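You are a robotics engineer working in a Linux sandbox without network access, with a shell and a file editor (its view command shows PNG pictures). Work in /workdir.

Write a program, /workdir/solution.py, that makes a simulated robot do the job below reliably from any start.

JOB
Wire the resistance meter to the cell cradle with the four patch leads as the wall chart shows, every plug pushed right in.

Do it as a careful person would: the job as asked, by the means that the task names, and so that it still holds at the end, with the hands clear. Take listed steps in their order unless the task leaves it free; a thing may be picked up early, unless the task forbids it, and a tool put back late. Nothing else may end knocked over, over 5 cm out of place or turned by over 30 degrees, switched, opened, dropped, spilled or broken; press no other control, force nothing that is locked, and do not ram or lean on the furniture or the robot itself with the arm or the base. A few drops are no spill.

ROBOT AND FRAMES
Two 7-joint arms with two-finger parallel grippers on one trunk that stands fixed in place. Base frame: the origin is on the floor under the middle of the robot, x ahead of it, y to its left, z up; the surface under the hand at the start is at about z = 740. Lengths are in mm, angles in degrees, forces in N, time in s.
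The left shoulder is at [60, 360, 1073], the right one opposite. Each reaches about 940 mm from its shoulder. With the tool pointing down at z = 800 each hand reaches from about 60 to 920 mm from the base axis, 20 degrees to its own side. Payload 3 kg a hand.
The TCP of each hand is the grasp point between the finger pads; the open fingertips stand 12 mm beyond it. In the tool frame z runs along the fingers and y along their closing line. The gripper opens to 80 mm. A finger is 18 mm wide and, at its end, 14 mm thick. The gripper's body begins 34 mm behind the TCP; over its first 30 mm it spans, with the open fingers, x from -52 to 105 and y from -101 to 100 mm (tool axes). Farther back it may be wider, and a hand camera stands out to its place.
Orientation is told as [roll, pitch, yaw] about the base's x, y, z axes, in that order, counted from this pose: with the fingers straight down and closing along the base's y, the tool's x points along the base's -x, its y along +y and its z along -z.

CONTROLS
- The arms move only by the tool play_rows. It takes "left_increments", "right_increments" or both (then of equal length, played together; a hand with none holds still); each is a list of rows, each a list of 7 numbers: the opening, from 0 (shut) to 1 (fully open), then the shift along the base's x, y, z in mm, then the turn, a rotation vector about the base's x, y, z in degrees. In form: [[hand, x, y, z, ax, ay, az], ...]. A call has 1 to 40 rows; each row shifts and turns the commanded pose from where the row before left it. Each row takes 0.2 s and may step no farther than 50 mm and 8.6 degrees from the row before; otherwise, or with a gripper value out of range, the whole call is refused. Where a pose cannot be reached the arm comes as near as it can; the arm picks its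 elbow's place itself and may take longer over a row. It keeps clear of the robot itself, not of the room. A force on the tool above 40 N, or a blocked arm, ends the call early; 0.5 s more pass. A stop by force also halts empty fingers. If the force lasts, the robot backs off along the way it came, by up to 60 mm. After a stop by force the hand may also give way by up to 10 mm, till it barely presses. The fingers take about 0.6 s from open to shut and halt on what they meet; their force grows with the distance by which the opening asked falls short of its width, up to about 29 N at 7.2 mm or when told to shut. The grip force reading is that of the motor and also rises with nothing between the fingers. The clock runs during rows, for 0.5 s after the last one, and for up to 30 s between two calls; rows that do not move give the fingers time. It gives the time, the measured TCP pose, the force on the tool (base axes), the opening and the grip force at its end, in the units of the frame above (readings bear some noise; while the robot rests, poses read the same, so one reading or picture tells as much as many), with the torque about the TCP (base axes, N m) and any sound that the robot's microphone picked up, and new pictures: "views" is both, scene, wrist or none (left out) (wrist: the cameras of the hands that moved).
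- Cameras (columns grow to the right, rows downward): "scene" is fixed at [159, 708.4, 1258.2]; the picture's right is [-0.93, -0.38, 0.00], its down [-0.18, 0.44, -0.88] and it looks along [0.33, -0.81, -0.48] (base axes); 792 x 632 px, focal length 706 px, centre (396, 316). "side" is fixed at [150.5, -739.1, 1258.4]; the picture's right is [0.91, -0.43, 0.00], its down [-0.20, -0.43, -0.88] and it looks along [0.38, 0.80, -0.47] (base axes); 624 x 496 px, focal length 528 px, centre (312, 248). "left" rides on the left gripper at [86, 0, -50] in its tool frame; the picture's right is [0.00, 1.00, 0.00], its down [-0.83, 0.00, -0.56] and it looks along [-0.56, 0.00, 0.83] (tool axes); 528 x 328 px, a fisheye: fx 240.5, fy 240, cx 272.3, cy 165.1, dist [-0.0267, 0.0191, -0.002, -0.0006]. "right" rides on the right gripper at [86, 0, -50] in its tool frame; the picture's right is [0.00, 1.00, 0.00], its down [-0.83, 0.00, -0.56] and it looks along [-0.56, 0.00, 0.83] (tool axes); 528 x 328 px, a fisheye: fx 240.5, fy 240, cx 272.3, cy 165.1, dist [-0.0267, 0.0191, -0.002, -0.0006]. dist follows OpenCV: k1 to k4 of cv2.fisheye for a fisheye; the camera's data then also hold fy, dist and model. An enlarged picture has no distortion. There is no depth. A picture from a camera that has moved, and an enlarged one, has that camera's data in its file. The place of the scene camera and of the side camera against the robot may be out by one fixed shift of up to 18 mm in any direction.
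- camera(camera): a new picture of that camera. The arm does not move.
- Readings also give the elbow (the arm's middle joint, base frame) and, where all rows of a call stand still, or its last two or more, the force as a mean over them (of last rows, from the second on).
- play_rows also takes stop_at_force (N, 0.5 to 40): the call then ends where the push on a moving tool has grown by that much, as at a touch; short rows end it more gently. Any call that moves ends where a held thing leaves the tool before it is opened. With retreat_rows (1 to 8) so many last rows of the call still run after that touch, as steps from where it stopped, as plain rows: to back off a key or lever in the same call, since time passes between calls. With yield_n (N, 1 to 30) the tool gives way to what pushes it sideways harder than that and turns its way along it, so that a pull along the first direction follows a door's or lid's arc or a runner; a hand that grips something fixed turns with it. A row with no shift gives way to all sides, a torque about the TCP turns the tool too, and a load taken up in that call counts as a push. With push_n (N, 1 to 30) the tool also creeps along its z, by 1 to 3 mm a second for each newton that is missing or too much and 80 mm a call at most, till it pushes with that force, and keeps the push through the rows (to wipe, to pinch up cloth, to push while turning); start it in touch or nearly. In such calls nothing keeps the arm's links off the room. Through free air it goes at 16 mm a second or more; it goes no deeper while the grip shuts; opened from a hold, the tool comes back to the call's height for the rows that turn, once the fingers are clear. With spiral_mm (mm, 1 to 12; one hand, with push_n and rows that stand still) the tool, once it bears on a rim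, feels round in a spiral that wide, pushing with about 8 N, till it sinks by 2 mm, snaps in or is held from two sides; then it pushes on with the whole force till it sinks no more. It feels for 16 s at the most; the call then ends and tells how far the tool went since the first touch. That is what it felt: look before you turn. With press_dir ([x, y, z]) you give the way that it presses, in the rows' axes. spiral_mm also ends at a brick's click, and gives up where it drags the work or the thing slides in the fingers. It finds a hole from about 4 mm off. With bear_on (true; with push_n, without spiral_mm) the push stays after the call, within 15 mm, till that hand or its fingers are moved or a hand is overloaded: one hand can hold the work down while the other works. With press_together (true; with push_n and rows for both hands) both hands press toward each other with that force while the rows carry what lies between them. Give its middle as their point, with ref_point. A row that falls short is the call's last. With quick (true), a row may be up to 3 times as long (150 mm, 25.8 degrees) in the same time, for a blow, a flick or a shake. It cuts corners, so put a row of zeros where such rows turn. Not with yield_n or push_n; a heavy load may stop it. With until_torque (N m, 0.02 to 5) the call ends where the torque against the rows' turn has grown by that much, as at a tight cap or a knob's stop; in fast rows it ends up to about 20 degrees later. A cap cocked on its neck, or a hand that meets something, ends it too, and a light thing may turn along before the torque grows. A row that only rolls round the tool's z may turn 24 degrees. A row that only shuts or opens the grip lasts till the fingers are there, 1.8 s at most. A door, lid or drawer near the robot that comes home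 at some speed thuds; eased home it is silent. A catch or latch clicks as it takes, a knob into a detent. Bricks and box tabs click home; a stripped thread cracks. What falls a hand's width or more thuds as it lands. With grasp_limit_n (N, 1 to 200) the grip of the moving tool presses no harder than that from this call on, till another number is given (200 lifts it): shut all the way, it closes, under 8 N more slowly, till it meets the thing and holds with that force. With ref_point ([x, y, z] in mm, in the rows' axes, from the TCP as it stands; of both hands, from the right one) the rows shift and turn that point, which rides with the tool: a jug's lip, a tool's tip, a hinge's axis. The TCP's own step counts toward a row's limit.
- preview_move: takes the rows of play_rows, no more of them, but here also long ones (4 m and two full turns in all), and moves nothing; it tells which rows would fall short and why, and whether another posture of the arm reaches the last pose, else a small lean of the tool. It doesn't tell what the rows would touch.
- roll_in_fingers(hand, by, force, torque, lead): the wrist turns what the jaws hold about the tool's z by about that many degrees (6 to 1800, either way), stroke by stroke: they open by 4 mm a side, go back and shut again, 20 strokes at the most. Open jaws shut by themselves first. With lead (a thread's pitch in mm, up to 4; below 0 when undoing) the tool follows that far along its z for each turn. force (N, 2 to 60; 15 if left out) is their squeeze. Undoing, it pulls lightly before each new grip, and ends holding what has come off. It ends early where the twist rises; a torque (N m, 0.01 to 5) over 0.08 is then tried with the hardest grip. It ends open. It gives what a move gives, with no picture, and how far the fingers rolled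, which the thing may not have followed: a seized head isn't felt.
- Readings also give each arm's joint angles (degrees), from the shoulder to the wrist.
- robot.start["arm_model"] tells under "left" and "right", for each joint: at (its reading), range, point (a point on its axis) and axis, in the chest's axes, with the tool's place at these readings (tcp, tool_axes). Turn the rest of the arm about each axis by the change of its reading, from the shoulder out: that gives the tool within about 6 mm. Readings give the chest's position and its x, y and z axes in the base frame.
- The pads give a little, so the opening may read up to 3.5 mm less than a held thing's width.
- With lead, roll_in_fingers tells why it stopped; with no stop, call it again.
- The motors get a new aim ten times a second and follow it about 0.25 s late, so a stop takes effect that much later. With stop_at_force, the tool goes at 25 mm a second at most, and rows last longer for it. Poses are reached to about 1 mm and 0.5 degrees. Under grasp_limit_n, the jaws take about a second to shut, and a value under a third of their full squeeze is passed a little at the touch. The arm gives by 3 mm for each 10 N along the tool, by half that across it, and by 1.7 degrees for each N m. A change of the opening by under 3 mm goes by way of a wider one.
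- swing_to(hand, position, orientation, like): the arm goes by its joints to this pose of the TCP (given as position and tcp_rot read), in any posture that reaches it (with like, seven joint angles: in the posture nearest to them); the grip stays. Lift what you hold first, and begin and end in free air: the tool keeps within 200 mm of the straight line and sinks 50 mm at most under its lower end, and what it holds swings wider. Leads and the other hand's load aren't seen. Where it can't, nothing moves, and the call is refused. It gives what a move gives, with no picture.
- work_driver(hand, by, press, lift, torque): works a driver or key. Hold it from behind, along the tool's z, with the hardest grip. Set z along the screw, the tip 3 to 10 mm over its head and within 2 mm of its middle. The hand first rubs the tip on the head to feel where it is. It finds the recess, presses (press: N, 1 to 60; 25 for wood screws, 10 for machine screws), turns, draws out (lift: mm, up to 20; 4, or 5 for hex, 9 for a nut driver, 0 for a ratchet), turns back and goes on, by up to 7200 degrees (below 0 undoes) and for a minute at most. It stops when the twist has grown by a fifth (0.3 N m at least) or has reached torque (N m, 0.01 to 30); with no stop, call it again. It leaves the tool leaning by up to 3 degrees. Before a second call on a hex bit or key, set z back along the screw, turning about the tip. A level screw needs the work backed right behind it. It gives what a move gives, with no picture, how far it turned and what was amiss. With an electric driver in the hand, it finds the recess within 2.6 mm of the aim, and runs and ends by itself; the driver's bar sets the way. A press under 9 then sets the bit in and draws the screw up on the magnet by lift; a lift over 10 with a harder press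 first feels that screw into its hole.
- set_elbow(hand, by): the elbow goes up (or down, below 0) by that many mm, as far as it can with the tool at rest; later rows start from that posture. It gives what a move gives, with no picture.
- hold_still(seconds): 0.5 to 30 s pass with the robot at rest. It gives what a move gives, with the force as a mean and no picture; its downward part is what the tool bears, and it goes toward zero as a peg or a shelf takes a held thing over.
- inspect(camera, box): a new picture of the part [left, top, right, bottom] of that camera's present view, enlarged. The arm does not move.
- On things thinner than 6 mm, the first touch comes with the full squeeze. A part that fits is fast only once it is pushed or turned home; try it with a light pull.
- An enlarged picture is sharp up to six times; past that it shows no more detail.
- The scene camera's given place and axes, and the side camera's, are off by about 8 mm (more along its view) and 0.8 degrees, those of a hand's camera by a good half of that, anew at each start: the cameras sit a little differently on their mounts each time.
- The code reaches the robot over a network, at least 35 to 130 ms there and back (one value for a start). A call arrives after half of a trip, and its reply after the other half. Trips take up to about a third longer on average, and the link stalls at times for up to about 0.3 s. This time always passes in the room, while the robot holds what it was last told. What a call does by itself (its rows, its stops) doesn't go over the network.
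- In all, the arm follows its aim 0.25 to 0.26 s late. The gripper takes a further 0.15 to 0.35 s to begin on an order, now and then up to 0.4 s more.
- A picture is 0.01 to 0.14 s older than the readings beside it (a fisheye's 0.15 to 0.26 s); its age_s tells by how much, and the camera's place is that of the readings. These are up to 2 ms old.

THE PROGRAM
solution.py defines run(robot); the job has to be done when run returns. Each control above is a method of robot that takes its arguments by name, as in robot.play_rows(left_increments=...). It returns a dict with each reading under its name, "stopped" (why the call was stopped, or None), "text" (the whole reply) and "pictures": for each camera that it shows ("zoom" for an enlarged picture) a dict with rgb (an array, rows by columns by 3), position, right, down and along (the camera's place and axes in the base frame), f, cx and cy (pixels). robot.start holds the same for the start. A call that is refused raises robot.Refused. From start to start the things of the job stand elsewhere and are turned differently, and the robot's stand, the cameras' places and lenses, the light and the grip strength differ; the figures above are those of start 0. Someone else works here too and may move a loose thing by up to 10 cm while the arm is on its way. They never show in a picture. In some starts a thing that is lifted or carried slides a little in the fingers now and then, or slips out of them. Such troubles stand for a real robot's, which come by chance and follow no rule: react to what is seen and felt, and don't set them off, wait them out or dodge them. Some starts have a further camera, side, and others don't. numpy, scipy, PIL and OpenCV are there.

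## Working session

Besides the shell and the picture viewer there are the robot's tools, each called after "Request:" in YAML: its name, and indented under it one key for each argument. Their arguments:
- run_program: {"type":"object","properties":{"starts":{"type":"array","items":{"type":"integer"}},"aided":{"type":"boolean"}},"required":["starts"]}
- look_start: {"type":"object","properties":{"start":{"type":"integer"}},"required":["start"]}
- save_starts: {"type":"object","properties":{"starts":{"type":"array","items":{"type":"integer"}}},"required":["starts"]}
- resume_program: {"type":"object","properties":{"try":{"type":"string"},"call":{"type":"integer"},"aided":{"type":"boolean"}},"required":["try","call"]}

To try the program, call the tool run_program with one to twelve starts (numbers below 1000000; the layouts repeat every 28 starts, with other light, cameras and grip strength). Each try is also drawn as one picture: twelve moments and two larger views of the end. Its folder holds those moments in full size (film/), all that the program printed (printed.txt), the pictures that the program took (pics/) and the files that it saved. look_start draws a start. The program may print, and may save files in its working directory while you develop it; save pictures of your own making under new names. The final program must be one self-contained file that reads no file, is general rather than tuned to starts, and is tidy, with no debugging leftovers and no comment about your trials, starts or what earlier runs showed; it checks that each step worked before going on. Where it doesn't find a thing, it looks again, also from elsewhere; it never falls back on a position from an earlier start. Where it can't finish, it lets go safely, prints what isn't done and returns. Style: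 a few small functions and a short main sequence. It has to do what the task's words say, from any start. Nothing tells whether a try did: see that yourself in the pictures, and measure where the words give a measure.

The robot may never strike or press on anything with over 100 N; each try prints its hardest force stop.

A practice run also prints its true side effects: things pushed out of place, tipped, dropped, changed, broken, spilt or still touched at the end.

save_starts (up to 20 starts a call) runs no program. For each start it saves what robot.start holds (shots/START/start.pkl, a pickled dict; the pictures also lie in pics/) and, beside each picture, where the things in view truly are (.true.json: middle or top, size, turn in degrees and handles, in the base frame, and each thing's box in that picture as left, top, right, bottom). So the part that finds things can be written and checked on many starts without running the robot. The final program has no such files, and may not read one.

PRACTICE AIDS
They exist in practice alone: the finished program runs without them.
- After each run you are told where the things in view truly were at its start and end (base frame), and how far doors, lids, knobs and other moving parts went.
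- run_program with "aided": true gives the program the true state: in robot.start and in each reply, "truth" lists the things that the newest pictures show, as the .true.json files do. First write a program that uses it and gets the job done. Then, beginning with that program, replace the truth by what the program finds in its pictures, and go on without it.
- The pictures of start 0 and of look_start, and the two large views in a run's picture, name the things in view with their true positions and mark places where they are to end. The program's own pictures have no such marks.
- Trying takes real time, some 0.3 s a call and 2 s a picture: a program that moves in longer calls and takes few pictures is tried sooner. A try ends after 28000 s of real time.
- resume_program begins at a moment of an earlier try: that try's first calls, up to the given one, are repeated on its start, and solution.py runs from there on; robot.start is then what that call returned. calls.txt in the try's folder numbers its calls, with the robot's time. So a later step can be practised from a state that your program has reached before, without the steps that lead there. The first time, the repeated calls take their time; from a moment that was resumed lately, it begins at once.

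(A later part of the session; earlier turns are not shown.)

View /tmp/m1.png

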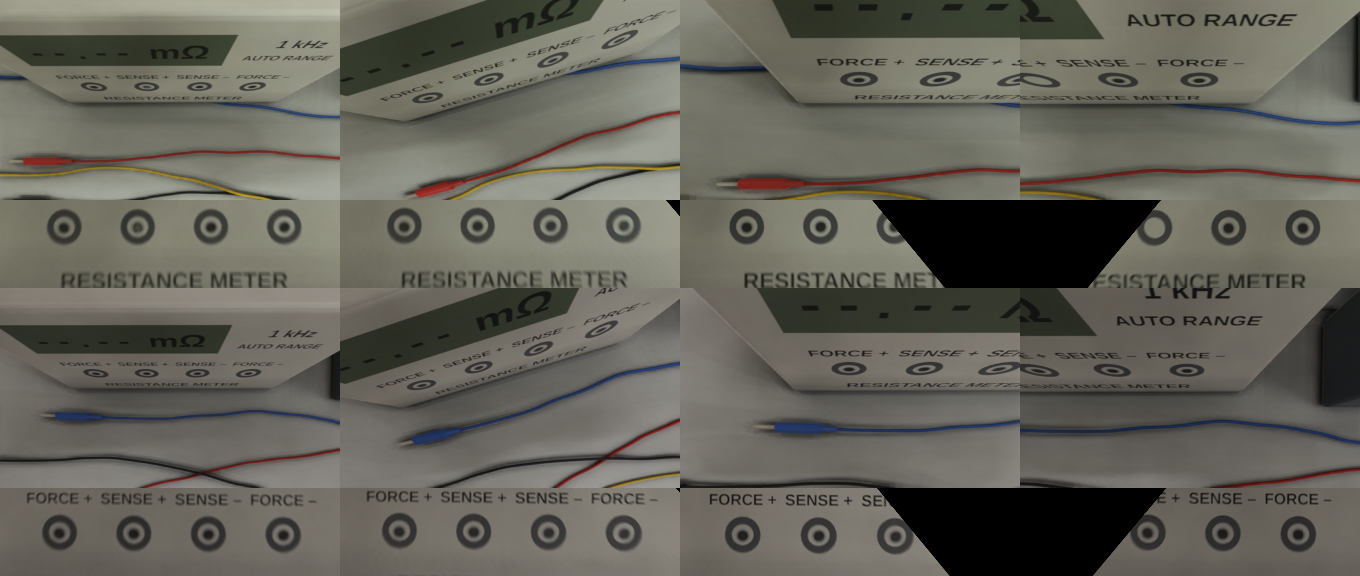

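```bash
cd /workdir/dev; ls; wc -l p*.py; cat p1_core.py p2_box.py
```

```text
base.py
base2.py
build.sh
cal.py
data.py
e1.py
e2.py
e3.py
e4.py
e5.py
e6.py
e7.py
e8.py
ed.py
ev.py
kin.py
lay.py
lg.sh
mont.py
old1
old2
p1_core.py
p2_box.py
p3_see.py
p4_plan.py
p5_act.py
pics.py
prog.py
rec.py
sv.py
t1.py
t2.py
t3.py
t4.py
t5.py
t6.py
t7.py
t8.py
t9.py
truth.py
u1.py
x1.py
   172 p1_core.py
   121 p2_box.py
   256 p3_see.py
   258 p4_plan.py
   327 p5_act.py
     9 pics.py
  1134 prog.py
  2277 total
"""Wire the resistance meter to the cell cradle with the four patch leads.

Lengths are in mm, angles in degrees, forces in N, all in the base frame.
A hand's pose is (x, y, z, heading, lean): the heading is the way its camera
side faces, and the lean tips the hand back from there.
"""
from copy import copy
from itertools import islice

import cv2
import numpy as np
from scipy.optimize import least_squares
from scipy.sparse import coo_matrix
from scipy.sparse.csgraph import dijkstra
from scipy.spatial.transform import Rotation

# The wall chart: each lead's socket, counted from the left, on the meter (FORCE+,
# SENSE+, SENSE-, FORCE-; the left hand's box) and on the cradle (A to D; the right hand's).
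WIRING = {
    "black": {"left": 3, "right": 0},
    "blue": {"left": 2, "right": 1},
    "yellow": {"left": 1, "right": 2},
    "red": {"left": 0, "right": 3},
}
SIDE = {"left": 1, "right": -1}
OTHER = {"left": "right", "right": "left"}
TABLE = 740.0
UP = np.array([0.0, 0.0, 1.0])


class Trouble(Exception):
    """A step did not work."""


# ---------------------------------------------------------------- geometry

def towards(heading):
    return np.array([np.cos(np.radians(heading)), np.sin(np.radians(heading)), 0.0])


def heading_of(vector):
    return np.degrees(np.arctan2(vector[..., 1], vector[..., 0]))


def wrap(angle, middle=0.0):
    return (angle - middle + 180) % 360 - 180 + middle


def tool_axes(heading, lean, roll=0.0):
    turn = Rotation.from_euler("xyz", [roll, lean, heading - 180], degrees=True)
    return turn.as_matrix() @ np.diag([-1.0, 1.0, -1.0])


def nearer_hand(point):
    return "left" if point[1] > 0 else "right"


def lattice(*spans):
    """All combinations of the given coordinates, one point a row."""
    return np.stack(np.meshgrid(*spans, indexing="ij"), -1).reshape(-1, len(spans)).astype(float)


class View:
    """An enlarged picture, its camera's place corrected by a mount error."""

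    def __init__(self, picture, mount, fingertips=()):
        self.picture, self.fingertips = picture, list(fingertips)
        self.rgb = np.asarray(picture["rgb"], np.float32)
        given = np.array([picture[k] for k in ("right", "down", "along")], float).T
        given = Rotation.from_matrix(given).as_matrix()
        self.origin = np.array(picture["position"], float) + given @ mount[:3]
        self.axes = given @ Rotation.from_rotvec(mount[3:], degrees=True).as_matrix()
        self.focal = picture["f"]
        self.middle = np.array([picture["cx"], picture["cy"]], float)

    def pixel(self, points):
        local = (points - self.origin) @ self.axes
        return self.middle + self.focal * local[..., :2] / np.maximum(local[..., 2:], 1.0)

    def on_level(self, pixels, height):
        """Where the rays through these pixels meet a level plane."""
        flat = (np.asarray(pixels, float) - self.middle) / self.focal
        rays = np.concatenate([flat, np.ones_like(flat[..., :1])], -1) @ self.axes.T
        return self.origin + rays * (height - self.origin[2]) / rays[..., 2:]

    def sample(self, points, image=None):
        """The picture's values at a grid of points, zero outside it."""
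        where = self.pixel(points).astype(np.float32)
        return cv2.remap(self.rgb if image is None else image, where, None, cv2.INTER_LINEAR)


class Arm:
    """One arm with its gripper and camera; keeps track of the commanded pose."""

    def __init__(self, robot, name):
        self.robot, self.name = robot, name
        self.side = SIDE[name]
        self.reply = robot.start
        self.opening = 80.0
        self.mount = np.zeros(6)
        self.taken_at = None
        self.take_stock()

    def read(self, key):
        return np.array(self.reply[f"{self.name}_{key}"], float)

    @property
    def pose(self):
        _, lean, yaw = self.read("tcp_rot")
        return np.r_[self.read("position"), wrap(yaw + 180, 60 * self.side), lean]

    def take_stock(self):
        """Go on from the measured pose."""
        self.aim, self.roll = self.pose, self.read("tcp_rot")[0]

    def rows(self, poses, step):
        """The rows that lead through the poses, and the last pose in full."""
        rows, last, axes = [], self.aim, tool_axes(*self.aim[3:], self.roll)
        for pose in poses:
            pose = np.r_[pose, last[len(pose):]]
            change = pose - last
            count = int(np.ceil(max(np.linalg.norm(change[:3]) / step, np.hypot(*change[3:]) / 8, 1)))
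            for between in np.linspace(last, pose, count + 1)[1:]:
                turn = Rotation.from_matrix(tool_axes(*between[3:]) @ axes.T).as_rotvec(degrees=True)
                rows.append([self.opening / 80, *change[:3] / count, *turn])
                axes = tool_axes(*between[3:])
            last = pose
        return [[float(v) for v in row] for row in rows], last

    def move(self, *poses, step=40, rest=2, **options):
        """Go through the poses; true if the last one was reached without a stop."""
        rows, goal = self.rows(poses, step)
        rows += [[self.opening / 80, 0, 0, 0, 0, 0, 0]] * rest
        for first in range(0, len(rows), 40):
            part = {f"{self.name}_increments": rows[first:first + 40]}
            self.reply = self.robot.play_rows(**part, **options)
            if self.reply["stopped"]:
                break
        off = np.linalg.norm(self.pose[:3] - goal[:3])
        askew = np.abs(wrap(self.pose[3:] - goal[3:])).max()
        self.aim, self.roll = goal, 0.0
        if self.reply["stopped"] or off > 4 or askew > 3:
            self.take_stock()
        return not self.reply["stopped"] and off < 12 and askew < 5

    def shift(self, change, **options):
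        return self.move(self.aim[:len(change)] + change, **options)

    def settle(self, pose):
        """Go to a pose and take out what is left of the position's error."""
        reached = self.move(pose, stop_at_force=8)
        for _ in range(2):
            miss = pose[:3] - self.pose[:3]
            if reached and np.linalg.norm(miss) > 1.2:
                reached = self.shift(miss, stop_at_force=8)
        return reached

    def press(self, direction, force, change=(0, 0, 0), **options):
        """Creep along a direction till the tool pushes with this force."""
        self.shift(np.array(change), step=1, push_n=force, press_dir=direction.tolist(), **options)
        self.take_stock()

    def grip(self, opening):
        self.opening = opening
        self.move(self.aim, rest=0)
        return self.read("finger_gap")

    def look(self, box):
        reply = self.robot.inspect(camera=self.name, box=list(box))
        tip = lattice([-11, 11], self.opening / 2 + np.array([-2, 18]), [-12, 14])
        fingertips = [self.pose[:3] + tip * [1, side, 1] @ tool_axes(*self.pose[3:]).T for side in (1, -1)]
        return View(reply["pictures"]["zoom"], self.mount, fingertips)


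# ------------------------------------------------------ meter and cradle

SOCKET_HEIGHT = TABLE + 45
SOCKET_PLACES = np.array([54.0, 18.0, -18.0, -54.0])
BOX_DEPTH, BOX_HALF_WIDTH = 100.0, 90.0


class Box:
    """The meter or the cradle: the middle of its socket row, and its heading."""

    def __init__(self, name, height, lever, washer_tint):
        self.name, self.top = name, TABLE + height
        self.lever = lever  # how far behind the face a finger meets the box's highest part
        self.washer_tint = np.float32(washer_tint)
        self.middle, self.heading = None, 0.0

    def at(self, inward, leftward, height=None):
        """Points given in the box's own axes, from the middle of its face."""
        inward, leftward, z = np.broadcast_arrays(inward, leftward, height or self.middle[2])
        flat = inward[..., None] * towards(self.heading) + leftward[..., None] * towards(self.heading + 90)
        return flat + self.middle * [1, 1, 0] + z[..., None] * UP

    def outline(self, margin=0.0, height=TABLE):
        back, half = BOX_DEPTH + margin, BOX_HALF_WIDTH + margin
        return self.at([-margin, -margin, back, back], [half, -half, -half, half], height)


def whitened(view):
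    """The picture in units of the table's colour."""
    high, low = view.rgb.max(-1), view.rgb.min(-1)
    plain = low > 0.68 * high
    plain &= high > 0.7 * np.percentile(high[plain], 95)
    return view.rgb / np.median(view.rgb[plain], axis=0)


def largest_patch(mask):
    """The pixels (column, row) of a mask's largest connected part."""
    count, labels, stats, _ = cv2.connectedComponentsWithStats(mask.astype(np.uint8))
    if count < 2:
        return np.zeros((0, 2))
    return np.argwhere(labels == 1 + stats[1:, cv2.CC_STAT_AREA].argmax())[:, ::-1]


def spot_cradle(view, cradle):
    """Place the cradle roughly, by the teal cell on its top."""
    red, green, blue = whitened(view).transpose(2, 0, 1)
    patch = largest_patch((green > 1.6 * red) & (green > 0.85 * blue) & (green > 0.35) & (blue > 1.4 * red))
    if len(patch) < 300:
        return False
    points = view.on_level(patch, TABLE + 100)[:, :2]
    centre, size, angle = cv2.minAreaRect(points.astype(np.float32))
    cradle.heading = (angle + (90 if size[0] > size[1] else 0) + 90) % 180 - 90
    cradle.middle = np.r_[centre, SOCKET_HEIGHT] - BOX_DEPTH / 2 * towards(cradle.heading)
    return 60 < max(size) < 85


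def spot_meter(view, meter):
    """Place the meter roughly, by the green display on its face."""
    red, green, blue = cv2.blur(whitened(view), (5, 5)).transpose(2, 0, 1)
    patch = largest_patch((green > 1.03 * red) & (green > 1.1 * blue) & (green > 0.1) & (green < 0.7))
    if len(patch) < 800:
        return False
    meter.middle = view.on_level(patch.mean(0), TABLE + 90) * [1, 1, 0] + [0, -25, SOCKET_HEIGHT]
    return True


def washer_scores(view, box, leftward, reach):
    """How much each place on the face looks like a socket's washer; and the places."""
    down, right = np.mgrid[-reach[1] - 10:reach[1] + 10.1:0.25, -reach[0] - 10:reach[0] + 10.1:0.25]
    points = box.at(0, leftward - right) - down[..., None] * UP
    face = cv2.GaussianBlur(view.sample(points) @ box.washer_tint, (0, 0), 1.5)
    radius = np.hypot(*np.mgrid[-10:10.1:0.25, -10:10.1:0.25])
    washer = np.interp(radius, [4.4, 5.5, 7.8, 8.9], [0, 1, 1, 0]).astype(np.float32)
    counted = ((radius > 4.3) & (radius < 10)).astype(np.float32)
    scores = cv2.matchTemplate(face, washer, cv2.TM_CCOEFF_NORMED, mask=counted)
    return np.where(np.abs(scores) < 1, scores, 0), points[40:-40, 40:-40]


def find_socket(view, box, leftward, reach=4):
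    """The pixel of the socket near this place on the face, or None."""
    scores, points = washer_scores(view, box, leftward, (reach, reach))
    if scores.max() < 0.5:
        return None
    weights = np.maximum(scores - 0.9 * scores.max(), 0)
    return view.pixel(np.tensordot(weights, points, 2) / weights.sum())


def find_sockets(view, box, places):
    """Move the box to where the picture shows these open sockets; their pixels, or None."""
    scores, points = washer_scores(view, box, 0, (90, 35))
    spread = cv2.dilate(scores, np.ones((41, 49), np.uint8)) + 0.1 * scores
    total = sum(np.roll(spread, int(4 * place), axis=1) for place in places)[:, 216:-216]
    row, column = np.unravel_index(total.argmax(), total.shape)
    pixels = []
    for place in places:
        left = column + 216 - int(4 * place)
        near = np.s_[max(row - 20, 0):row + 21, max(left - 24, 0):left + 25]
        if scores[near].max() < 0.5:
            return None
        pixels.append(view.pixel(points[near].reshape(-1, 3)[scores[near].argmax()]))
    sockets = view.on_level(pixels, SOCKET_HEIGHT)
    if len(places) > 2:
        box.heading = heading_of(sockets[0] - sockets[-1]) - 90
    box.middle = box.middle + (sockets - box.at(0, places)).mean(0)
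    pixels = [find_socket(view, box, place) for place in places]
    return None if any(pixel is None for pixel in pixels) else np.array(pixels)


def fit_mount(arm, box, sightings):
    """Find the camera's mount error and the box's place from several sightings."""
    def misses(values):
        box.middle, box.heading = np.r_[values[6:8], SOCKET_HEIGHT], values[8]
        sockets = box.at(0, SOCKET_PLACES)
        seen = [View(view.picture, values[:6]).pixel(sockets) - pixels for view, pixels in sightings]
        return np.r_[np.ravel(seen), values[:3] / 20, values[3:6] / 2]

    fit = least_squares(misses, np.r_[arm.mount, box.middle[:2], box.heading], loss="soft_l1")
    arm.mount = fit.x[:6]
    return np.sqrt(np.mean(misses(fit.x) ** 2))
```

```bash
cd /workdir/dev; cat p3_see.py
```

```text
# -------------------------------------------------------- bench and leads

CHROMA = {"red": (0.63, 0.03), "yellow": (0.18, 0.64), "blue": (-0.16, -0.39)}
PLUG_HEIGHT = TABLE + 6
PIN_LENGTH, PLUG_LENGTH, CABLE_LENGTH = 16.0, 40.0, 460.0
PLUG_SHAPE = ([-40.1, -40.0, -31.0, -28.0, 0.0], [1.9, 2.7, 3.3, 5.9, 5.9])
MAP_CORNER, MAP_SIZE = np.array([100, -700]), (800, 1400)


def paint(chart, corners, value):
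    """Fill the hull of some places on a map of the bench, one cell a mm."""
    cells = np.round(np.asarray(corners)[:, :2] - MAP_CORNER)[:, ::-1].astype(np.int32)
    cv2.fillConvexPoly(chart, cv2.convexHull(np.ascontiguousarray(cells)), value)


def look_up(chart, points):
    cells = np.clip(points[..., :2] - MAP_CORNER, 0, np.subtract(MAP_SIZE, 1)).round().astype(int)
    return chart[cells[..., 0], cells[..., 1]]


class Bench:
    """What is known of the bench: the boxes, the free table top, the plugs set in."""

    def __init__(self):
        self.boxes = {"left": Box("meter", 115, 0, [-1, -1, -1]), "right": Box("cradle", 78, 35, [1, 0, -0.5])}
        self.front, self.left, self.right = 0.0, 700.0, -700.0
        self.plugged = set()
        self.missed, self.shifted = [], []  # the grasps that failed and the holds used since a plug last went in

    def learn_edges(self, left_view, right_view):
        """Find the table's front and left edges, and where the pink parts tray begins."""
        white = cv2.blur(whitened(left_view), (3, 3))
        plain = (white.min(-1) > 0.6) & (white.min(-1) > 0.87 * white.max(-1))
        plain = cv2.morphologyEx(plain.astype(np.uint8), cv2.MORPH_CLOSE, np.ones((9, 9)))
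        x, y = np.mgrid[150:450, 50:560]
        table = left_view.sample(np.dstack([x, y, np.full(x.shape, TABLE)]), plain) > 0
        self.front = np.median([x[~column, 0].max(initial=150) for column in table.T[:250]])
        self.left = np.median([y[0, 200:][~row].min(initial=560) for row in table[-80:, 200:]])
        red, green, blue = cv2.blur(whitened(right_view), (3, 3)).transpose(2, 0, 1)
        pink = (red > 1.35 * green) & (blue > 1.08 * green) & (green > 0.2)
        tray = largest_patch(cv2.morphologyEx(pink.astype(np.uint8), cv2.MORPH_OPEN, np.ones((5, 5))))
        if len(tray) > 300:
            self.right = right_view.on_level(tray, TABLE)[:, 1].max() + 4

    def holds(self, points, margin=0.0):
        """Whether points are over the free table top."""
        x, y = points[..., 0], points[..., 1]
        back = self.boxes["left"].middle[0] + BOX_DEPTH - 10
        return (x > self.front + margin) & (x < back) & (y < self.left - margin) & (y > self.right + margin)

    def socket(self, hand, colour):
        """How far to the left of its box's middle a lead's socket is."""
        return SOCKET_PLACES[WIRING[colour][hand]]

    def open_sockets(self, hand):
        return np.array(sorted((self.socket(hand, c) for c in WIRING if (hand, c) not in self.plugged), reverse=True))

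    def heights(self, margin, coming=None):
        """A map of how high things stand, with a margin all round; as if the coming lead were in."""
        chart = np.zeros(MAP_SIZE, np.float32)
        paint(chart, lattice([100, 900], [-700, self.right]), TABLE + 58)
        meter, cradle = self.boxes.values()
        paint(chart, meter.at([98, 98, 125, 125], [130, -380, -380, 130]), TABLE + 25)
        plugged = self.plugged | {(hand, coming) for hand in self.boxes if coming}
        if coming:
            loop = [box.at([0, -260], self.socket(hand, coming)) for hand, box in self.boxes.items()]
            paint(chart, np.concatenate(loop), TABLE + 8)
        for hand, colour in plugged:
            place = self.socket(hand, colour)
            paint(chart, self.boxes[hand].at([0, 0, -45, -45], place + np.array([7, -7, -7, 7])), SOCKET_HEIGHT + 7)
        for box in (meter, cradle):
            paint(chart, box.outline(2), box.top)
        paint(chart, cradle.at([28, 28, 72, 72], [62, -62, -62, 62]), TABLE + 112)
        return cv2.dilate(chart, np.ones((2 * margin + 1,) * 2)) + margin

    def open_top(self, view):
        """The pixels of a view that show the table's top or what lies loose on it."""
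        places = view.on_level(np.indices(view.rgb.shape[1::-1]).T, TABLE + 2)
        seen = self.holds(places, 4).astype(np.uint8)
        solids = [np.r_[box.outline(2), box.outline(2, box.top + 1)] for box in self.boxes.values()]
        solids.append(self.boxes["right"].at(*lattice([28, 72], [-62, 62]).T, TABLE + 112))
        for hand, colour in self.plugged:
            inward, aside, up = lattice([0, -45], [-8, 8], [-8, 8]).T
            solids.append(self.boxes[hand].at(inward, self.socket(hand, colour) + aside) + up[:, None] * UP)
        for solid in solids + view.fingertips:
            if ((solid - view.origin) @ view.axes[:, 2]).min() > 5:
                cv2.fillConvexPoly(seen, cv2.convexHull(view.pixel(solid).round().astype(np.int32)), 0)
        return seen


def colour_masks(view):
    """For each lead, how surely each pixel has its colour; below zero on shiny pins."""
    white = whitened(view)
    chroma, light = white[..., :2] - white[..., 1:], white.max(-1)
    per_mm = view.focal / (view.origin[2] - PLUG_HEIGHT)

    def without_streaks(width):
        return cv2.morphologyEx(light, cv2.MORPH_OPEN, np.ones((int(width * per_mm) | 1,) * 2))

    grey = np.abs(chroma).max(-1) < 0.05 + 0.1 * light
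    masks = {"black": np.clip((0.42 - without_streaks(6)) / 0.14, 0, 1) * grey * (light < 0.62)}
    for colour, (a, b) in CHROMA.items():
        along, aside = (chroma @ [[a, -b], [b, a]] / (a * a + b * b)).transpose(2, 0, 1)
        masks[colour] = np.clip((along - 0.22) / 0.4, 0, 1) * (np.abs(aside) < 0.45 * along)
    shine = np.clip((light - without_streaks(7) - 0.1) / 0.25, 0, 1) * (light > 0.62) * (white.min(-1) > 0.7 * light)
    return {colour: np.float32(mask - 0.5 * shine) for colour, mask in masks.items()}


def plug_scores(view, mask, guesses, seated=False):
    """How well a level plug, lying or in a socket, fits the mask at each guess (x, y of its front, heading)."""
    along, aside = lattice(np.arange(-43.5, -10 if seated else 14), np.arange(-9.5, 10)).T
    inside = np.clip(np.interp(along, *PLUG_SHAPE) - np.abs(aside) + 0.5, 0, 1) * (along < 0)
    pin = (along > 0) & (np.abs(aside) < 2)
    weights = (inside - 0.7 * (1 - inside) * (along < 5) - 3 * pin) / inside.sum()
    height = SOCKET_HEIGHT if seated else PLUG_HEIGHT
    turn = np.exp(1j * np.radians(guesses[:, 2:]))
    flat = guesses[:, :1] + 1j * guesses[:, 1:2] + turn * (along + 1j * aside)
    return view.sample(np.dstack([flat.real, flat.imag, np.full(flat.shape, height)]), mask) @ weights


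def on_plug(pose, back):
    """The point on a lying plug's axis that far behind the barrel's front."""
    return np.r_[pose[:2], PLUG_HEIGHT] - back * towards(pose[2])


def match_plug(view, mask, guesses):
    """The best plug pose starting from the guesses, and its score."""
    for size in (2.0, 1.0, 1.0, 0.5, 0.25, 0.0):
        scores = plug_scores(view, mask, guesses)
        best = guesses[scores.argmax()]
        guesses = best + size * lattice([-1, 0, 1], [-1, 0, 1], [-4, -2, 0, 2, 4])
    return best, scores.max()


def find_plugs(view, mask):
    """All plugs in a lead's mask, as (pose, score)."""
    pixel_size = (view.origin[2] - PLUG_HEIGHT) / view.focal
    thick = cv2.GaussianBlur(mask, (0, 0), 3.5 / pixel_size)
    found = []
    for _ in range(5):
        row, column = np.unravel_index(thick.argmax(), thick.shape)
        if thick[row, column] < 0.55:
            break
        cv2.circle(thick, (int(column), int(row)), int(24 / pixel_size), 0, -1)
        spot = view.on_level([column, row], PLUG_HEIGHT)
        guesses = np.array([[*(spot + ahead * towards(heading))[:2], heading]
                            for heading in range(-180, 180, 10) for ahead in range(4, 25, 4)])
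        first = match_plug(view, mask, guesses)
        second = match_plug(view, mask, guesses[np.abs(wrap(guesses[:, 2] - first[0][2])) > 120])
        pose, score = max(first, second, key=lambda plug: plug[1])
        if score > 0.66:
            found.append((pose, score))
    return found


def cheapest_way(cost, first, last):
    """The cells of the cheapest way between two cells of a cost map."""
    number = np.arange(cost.size).reshape(cost.shape)
    pairs = [(number[1:], number[:-1], 1), (number[:, 1:], number[:, :-1], 1),
             (number[1:, 1:], number[:-1, :-1], 1.41), (number[1:, :-1], number[:-1, 1:], 1.41)]
    one, other, length = (np.concatenate([np.broadcast_to(pair[i], pair[0].shape).ravel() for pair in pairs])
                          for i in range(3))
    graph = coo_matrix((length * (cost.flat[one] + cost.flat[other]), (one, other)), (cost.size,) * 2)
    _, before = dijkstra(graph, False, number[tuple(last)], return_predecessors=True)
    way = [number[tuple(first)]]
    while before[way[-1]] >= 0:
        way.append(before[way[-1]])
    return np.column_stack(np.unravel_index(way, cost.shape))


def lengths_along(points):
    return np.r_[0, np.linalg.norm(np.diff(points, axis=0), axis=1).cumsum()][:len(points)]


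class Lead:
    """A lead as seen: its loose plugs by the hand they are for, and its cable from left to right."""

    def __init__(self, colour, ends, plugs, cable):
        self.colour, self.ends, self.plugs, self.cable = colour, ends, plugs, cable

    def body(self):
        """Points along the lead: x, y, the radius and how far it stands above the table."""
        parts = [np.c_[self.cable[:, :2], np.full(len(self.cable), 2.0), self.cable[:, 2] + 2 - TABLE]]
        for pose in self.plugs.values():
            for back in range(-16, 41, 2):
                radius = 6 if 0 <= back <= 28 else 3
                parts.append([[*on_plug(pose, back)[:2], radius, radius + 6]])
        return np.concatenate(parts)


class Sight:
    """The leads as some views show them."""

    def __init__(self, views, bench):
        self.bench, self.views = bench, views
        self.seen = [bench.open_top(view) for view in views]
        self.masks = [colour_masks(view) for view in views]

    def plugs(self, colour):
        """The poses of a lead's loose plugs, the surest first."""
        found = [plug for view, masks, seen in zip(self.views, self.masks, self.seen)
                 for plug in find_plugs(view, masks[colour] * seen)]
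        poses = []
        for pose, _ in sorted(found, key=lambda plug: -plug[1]):
            if all(np.linalg.norm(on_plug(pose, 14) - on_plug(other, 14)) > 20 for other in poses):
                poses.append(pose)
        return poses

    def nearest_view(self, point):
        return int(np.argmin([np.linalg.norm(view.origin - point) for view in self.views]))

    def sticks_out(self, hand, colour):
        """How far a plug in its socket stands from being right in; None if there is none."""
        box, place = self.bench.boxes[hand], self.bench.socket(hand, colour)
        index = self.nearest_view(box.middle)
        outs, asides, turns = lattice(np.arange(-6, 18, 0.5), np.arange(-4, 5), [-5, 0, 5]).T
        guesses = np.c_[box.at(-outs, place + asides)[:, :2], box.heading + turns]
        scores = plug_scores(self.views[index], self.masks[index][colour], guesses, seated=True)
        return outs[scores.argmax()] if scores.max() > 0.35 else None

    def cable(self, colour, first, last):
        """The course of a cable between two places; where it is hidden it is taken as straight."""
        x, y = np.mgrid[self.bench.front - 40:self.bench.boxes["left"].middle[0] + 110:2, -560:600:2]
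        grid = np.dstack([x, y, np.full(x.shape, TABLE + 2)])
        cost, nearest = np.full(x.shape, 3.0), np.full(x.shape, np.inf)
        for view, masks, seen in zip(self.views, self.masks, self.seen):
            own = view.sample(grid, masks[colour])
            other = view.sample(grid, np.max(list(masks.values()), axis=0))
            distance = np.linalg.norm(grid - view.origin, axis=-1)
            better = (view.sample(grid, seen) > 0) & (distance < nearest)
            cost[better] = np.minimum(np.interp(own, [0.2, 0.8], [30, 1]), np.interp(other, [0.2, 0.8], [30, 5]))[better]
            nearest[better] = distance[better]
        ends = np.clip((np.array([first, last]) - grid[0, 0])[:, :2] / 2, 0, np.subtract(x.shape, 1)).round().astype(int)
        way = grid[tuple(cheapest_way(cost, *ends).T)]
        return cv2.blur(way, (1, 7), borderType=cv2.BORDER_REPLICATE)

    def lead(self, colour):
        """A lead with as many of its loose plugs as are to be seen, and its cable if all are."""
        ends = [hand for hand in SIDE if (hand, colour) not in self.bench.plugged]
        poses = sorted(self.plugs(colour)[:len(ends)], key=lambda pose: -pose[1])
        if len(poses) < len(ends):
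            return Lead(colour, ends, {nearer_hand(pose): pose for pose in poses}, np.zeros((0, 3)))
        plugs = dict(zip(ends, poses))
        tails = [on_plug(plugs[hand], PLUG_LENGTH) if hand in plugs
                 else box.at(-PLUG_LENGTH, self.bench.socket(hand, colour)) for hand, box in self.bench.boxes.items()]
        cable = self.cable(colour, *(self.at_height(tail, TABLE + 2) for tail in tails))
        rises = [np.interp(away, [0, 25] if hand in plugs else [30, 190], [tail[2], TABLE + 2])
                 for hand, tail, away in zip(SIDE, tails, (lengths_along(cable), lengths_along(cable[::-1])[::-1]))]
        return Lead(colour, ends, plugs, np.array([*map(self.at_height, cable, np.max(rises, axis=0))]))

    def at_height(self, point, height):
        """The place at this height that lies on the same line of sight as the point."""
        eye = self.views[self.nearest_view(point)].origin
        return eye + (point - eye) * (height - eye[2]) / (point[2] - eye[2])
```

```bash
cd /workdir/dev; cat p4_plan.py
```

```text
# ---------------------------------------------------------------- planning

LEAN, GRIP_BACK, OPENING = 34.0, 20.0, 20.0
THICK, THIN = (8.5, 12.5), (0.6, 5.0)  # what the opening reads on a barrel, and on a pin or a cable
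HAND_BLOCKS = (  # x, y and z spans in the tool's frame
    ((-26, 26), (-102, 102), (-50, -34)), ((-32, 32), (-102, 102), (-105, -50)),
    ((-52, -26), (-45, 45), (-105, -34)), ((26, 106), (-25, 25), (-100, -36)),
    ((-50, 50), (-50, 50), (-220, -105)), ((-10, 10), (-40, 40), (-34, -8)), ((-9, 9), (-25, 25), (-8, 12)),
)
HAND = np.concatenate([lattice(*(np.linspace(a, b, int(b - a) // 12 + 2) for a, b in block))
                       for block in HAND_BLOCKS])
# The hand's way in laying a hanging lead down: how far from the plug and how high, in lengths of lead.
LAYING = np.array([[0.37, 0.85], [0.6, 0.68], [0.8, 0.45], [0.94, 0.21], [1.01, 0.0]])


def hand_fits(pose, heights):
    points = pose[:3] + HAND @ tool_axes(*pose[3:]).T
    return bool((points[:, 2] > look_up(heights, points)).all())


def above(pose, height):
    return pose + [0, 0, height, 0, 0]


def off_shoulder(pose):
    """The pose, moved ahead if it is too close under a shoulder for the arm to fold."""
    radius = np.clip(230 + 0.9 * (pose[2] - 790), 200, 340)
    ahead = 60 + np.sqrt(max(radius ** 2 - (abs(pose[1]) - 360) ** 2, 0))
    return np.r_[max(pose[0], ahead), pose[1:]]


def in_range(pose, hand):
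    side = SIDE[hand]
    wrist = pose[:3] - 210 * tool_axes(*pose[3:])[:, 2] - [60, 360 * side, 1073]
    return -45 < side * pose[3] < 165 and side * pose[1] > -180 and np.linalg.norm(wrist) < 770


def route(start, goal, bench):
    """Poses that lead from start to the goal or over it, no higher than needed to clear everything."""
    heights = bench.heights(10)
    for level in (TABLE, TABLE + 90, TABLE + 150):
        first, last = (np.r_[pose[:2], max(pose[2], level), pose[3:]] for pose in (start, goal))
        change = last - first
        count = int(max(np.linalg.norm(change[:3]) / 38, np.hypot(*change[3:]) / 7.8)) + 2
        way = [off_shoulder(pose) for pose in np.linspace(first, last, count)]
        if all(hand_fits(pose, heights) for pose in way[1:]):
            break
    return way


def grasp_pose(point, heading, lean, gap):
    """The pose in which the fingertips end that far above the table."""
    tips = 12 * np.cos(np.radians(lean)) + 9 * abs(np.sin(np.radians(lean)))
    return np.r_[point[:2], TABLE + tips + gap, heading, lean]


def plug_grasp(plug, hand):
    """The grasp from which a lying plug can be pushed into a socket."""
    return grasp_pose(on_plug(plug, GRIP_BACK), wrap(plug[2], 60 * SIDE[hand]), LEAN, 0.7)


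def finger_room(pose, others, half_width=OPENING / 2 + 14):
    """How far the fingertips stay from the other leads as they close."""
    offset = others[:, :2] - pose[:2]
    along = np.abs(offset @ towards(pose[3])[:2]) - 9
    across = np.abs(offset @ towards(pose[3] + 90)[:2]) - half_width
    return (np.hypot(np.maximum(along, 0), np.maximum(across, 0)) - others[:, 2]).min(initial=100)


def hooked_hand(lead, box):
    """The hand on whose side a cable is caught behind a foot of the box, or None."""
    offset = lead.cable - box.middle
    inward, leftward = offset @ towards(box.heading), offset @ towards(box.heading + 90)
    caught = (inward > 7) & (inward < BOX_DEPTH) & (np.abs(np.abs(leftward) - BOX_HALF_WIDTH + 6) < 3)
    if not caught.any():
        return None
    return "left" if leftward[caught][inward[caught].argmax()] > 0 else "right"


class Hold:
    """A way to take hold of a lead, that far along it from the plug that is to be moved."""

    def __init__(self, colour, hand, pose, reading, plug=None, length=0.0, turned=0.0):
        self.colour, self.hand, self.pose, self.reading = colour, hand, pose, reading
        self.plug, self.length, self.turned = plug, length, turned

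    def kind(self):
        return self.colour, self.hand, self.length > PLUG_LENGTH, self.length > CABLE_LENGTH


class Planner:
    """Chooses grasps and places for one lead among the others.

    A step that it offers is the name of a method of Job with its arguments.
    """

    def __init__(self, bench, lead, leads):
        self.bench, self.lead = bench, lead
        self.others = np.concatenate([other.body() for other in leads if other is not lead])
        self.tall = self.others[self.others[:, 3] > 6]
        self.heights = bench.heights(4)

    def usable(self, pose, hand, heights=None):
        return (in_range(pose, hand) and SIDE[hand] * pose[1] > -130 and off_shoulder(pose)[0] < pose[0] + 5
                and self.bench.holds(pose, 3) and hand_fits(pose, self.heights if heights is None else heights))

    def untried(self, hold):
        missed = any(np.abs(hold.pose - pose)[[0, 1, 3, 4]].max() < 6 for pose in self.bench.missed)
        return not missed and self.bench.shifted.count(hold.kind()) < 2

    def out_of_reach(self, coming=None):
        """The ends whose plugs the hand cannot get at for plugging in, now or once the coming lead is in."""
        heights = self.bench.heights(4, coming) if coming else None
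        return [end for end in self.lead.ends
                if end not in self.lead.plugs or not self.usable(plug_grasp(self.lead.plugs[end], end), end, heights)]

    def ready(self):
        """The ends whose plugs can be taken for plugging in as they lie."""
        return [end for end in self.lead.ends if end not in self.out_of_reach()
                and finger_room(plug_grasp(self.lead.plugs[end], end), self.others) > 0.5]

    def grasps(self, point, direction, gap):
        """The poses that close across the lead at a point, as (hand, pose, turn from the direction)."""
        hand = nearer_hand(point)
        turned = 180 * (abs(wrap(direction - 70 * SIDE[hand])) > 90)
        for lean in (15, 0, 30, -15):
            pose = grasp_pose(point, wrap(direction + turned, 60 * SIDE[hand]), lean, gap)
            if self.usable(pose, hand):
                yield hand, pose, turned

    def plug_holds(self, end):
        """Holds on a plug's barrel or its pin; the fingertips stay above cables that lie beside it."""
        plug = self.lead.plugs.get(end)
        for back, reading, high in ((13, THICK, 3.3), (5, THICK, 3.3), (22, THICK, 3.3), (-10, THIN, 2.0)):
            for hand, pose, turned in self.grasps(on_plug(plug, back), plug[2], 0.7) if plug is not None else ():
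                if finger_room(pose, self.tall) > 1 and finger_room(pose, self.others, 2) > 0:
                    lifted = pose if finger_room(pose, self.others) > 2 else above(pose, high - 0.7)
                    yield Hold(self.lead.colour, hand, lifted, reading, plug, back, turned)

    def cable_holds(self, end, shortest, longest):
        cable = self.lead.cable[::SIDE[end]]
        lengths = PLUG_LENGTH + lengths_along(cable)
        for i in range(8, len(cable) - 8, 5):
            if shortest <= lengths[i] < longest and cable[i, 2] < TABLE + 4:
                for hand, pose, turned in self.grasps(cable[i], heading_of(cable[i - 6] - cable[i + 6]), -0.7):
                    if finger_room(pose, self.others) > 2:
                        yield Hold(self.lead.colour, hand, pose, THIN, None, lengths[i], turned)
                    break

    def holds(self, end):
        """The holds by which this plug can be moved, the most direct ones first."""
        yield from self.plug_holds(end)
        yield from self.cable_holds(end, 0, 150)
        for hold in self.plug_holds(OTHER[end]):
            if hold.reading == THICK:
                hold.length, hold.turned = CABLE_LENGTH + 2 * PLUG_LENGTH - hold.length, 180 - hold.turned
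                yield hold
        yield from self.cable_holds(end, 150, 400)

    def tail(self, end):
        """Where the cable leaves this end's plug; None if that is not seen."""
        if end in self.lead.plugs:
            return on_plug(self.lead.plugs[end], PLUG_LENGTH)
        if end not in self.lead.ends:
            return self.bench.boxes[end].at(-PLUG_LENGTH - 30, self.bench.socket(end, self.lead.colour))
        return None

    def pull(self, end, points, length):
        """How far the other end is drawn along while a place that far from this plug goes by the points.

        Below zero, it is the slack that is left.
        """
        tail, free = self.tail(OTHER[end]), CABLE_LENGTH + PLUG_LENGTH - length
        if tail is None or free < 0:
            return 0.0
        return np.linalg.norm(np.array(points)[:, :3] - tail, axis=1).max() - 0.93 * free

    def laying(self, end, hold, stretch, coming=None):
        """The hand's way that lifts this plug clear and lays it down in a free place, or None."""
        side, bench, length = SIDE[end], self.bench, hold.length
        steps = [(length, 40), (length, 0)]
        if length > 100:
            steps = [(90, min(length + 35, 500)), *(length * LAYING * [stretch, 1])]
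        elif length > PLUG_LENGTH:
            steps = [(length, length + 35), (length, 0)]
        other, exact, choices = self.tail(OTHER[end]), length < PLUG_LENGTH, []
        loose = OTHER[end] in self.lead.ends
        for spot in lattice(np.arange(bench.front + (25 if exact else 65), bench.boxes[end].middle[0] - 50, 10),
                            side * np.arange(0, 440, 15), side * np.array([100, 90, 78, 55, 30, 10])):
            heading = wrap(spot[2] + hold.turned, 60 * SIDE[hold.hand])
            way = [np.r_[on_plug(spot, back)[:2], hold.pose[2] + up, heading, hold.pose[4]] for back, up in steps]
            grasp, pull = plug_grasp(spot, end), self.pull(end, way, length)
            if not (bench.holds(on_plug(spot, -PIN_LENGTH), 20) and bench.holds(way[-1], 25 if exact else 38)
                    and (loose or pull < 0)):
                continue
            natural = 90 * side if other is None or length > CABLE_LENGTH else heading_of(grasp[:3] - other)
            wants = ((grasp, self.others, 7, 8 if exact else 1), (grasp, self.tall, 10 if exact else 35, 3),
                     (way[-1], self.tall, 15, 3))
            cost = sum(weight * max(room - finger_room(pose, things), 0) for pose, things, room, weight in wants)
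            cost += max(0.6 * pull, -0.15 * pull * loose) + 0.2 * abs(wrap(spot[2] - natural))
            cost += 0.03 * np.linalg.norm(way[-1][:2] - hold.pose[:2])
            choices.append((cost + 0.4 * max(bench.front + (45 if exact else 90) - spot[0], 0), grasp, way))
        later, now = bench.heights(14 if exact else 32, coming), bench.heights(10)
        for _, grasp, way in sorted(choices, key=lambda choice: choice[0]):
            if in_range(way[0], hold.hand) and self.usable(grasp, end, later) and self.usable(way[-1], hold.hand, now):
                return way
        return None

    def shifting(self, end, coming=None):
        """Steps that bring this plug to a free place."""
        for hold in islice(filter(self.untried, self.holds(end)), 12):
            way = self.laying(end, hold, 1.0, coming) or self.laying(end, hold, 0.9, coming)
            if way:
                yield "shift_plug", hold, way

    def unhooking(self):
        """Steps that free the cable from behind a box's feet."""
        for box in self.bench.boxes.values():
            end = hooked_hand(self.lead, box)
            for _, hold, way in self.shifting(end) if end else ():
                if hold.hand == end and hold.length < 150:
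                    yield "unhook", box, hold, way

    def plugging(self):
        """Steps towards plugging this lead in; the end that drags the other least goes first."""
        def drag(end):
            before = self.bench.boxes[end].at(-110, self.bench.socket(end, self.lead.colour))
            return self.pull(end, [before], GRIP_BACK)

        for end in sorted(self.lead.ends, key=drag):
            if end in self.ready():
                plug = self.lead.plugs[end]
                hold = Hold(self.lead.colour, end, plug_grasp(plug, end), THICK, plug)
                if not any(np.abs(hold.pose - pose).max() < 6 for pose in self.bench.missed):
                    yield "plug_in", hold
            yield from self.shifting(end)


def next_steps(bench, leads):
    """What could be done next, the best first."""
    planners = [Planner(bench, lead, leads) for lead in leads if lead.ends]
    for planner in planners:
        yield from planner.unhooking()
    for planner in planners:
        if len(planner.lead.ends) == 1:
            yield from planner.plugging()
            if planner.out_of_reach():
                yield "unplug", OTHER[planner.lead.ends[0]], planner.lead.colour
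    shifts = [next(planner.shifting(end), None) for planner in planners for end in planner.out_of_reach()]
    yield from sorted(filter(None, shifts), key=lambda step: -step[1].length)
    covered = {planner: [(other, end) for other in planners if other is not planner
                         for end in other.out_of_reach(planner.lead.colour)] for planner in planners}
    for planner in sorted(planners, key=lambda p: 9 * len(p.out_of_reach()) + len(covered[p]) - len(p.ready())):
        for other, end in covered[planner]:
            yield from other.shifting(end, planner.lead.colour)
        yield from planner.plugging()
```

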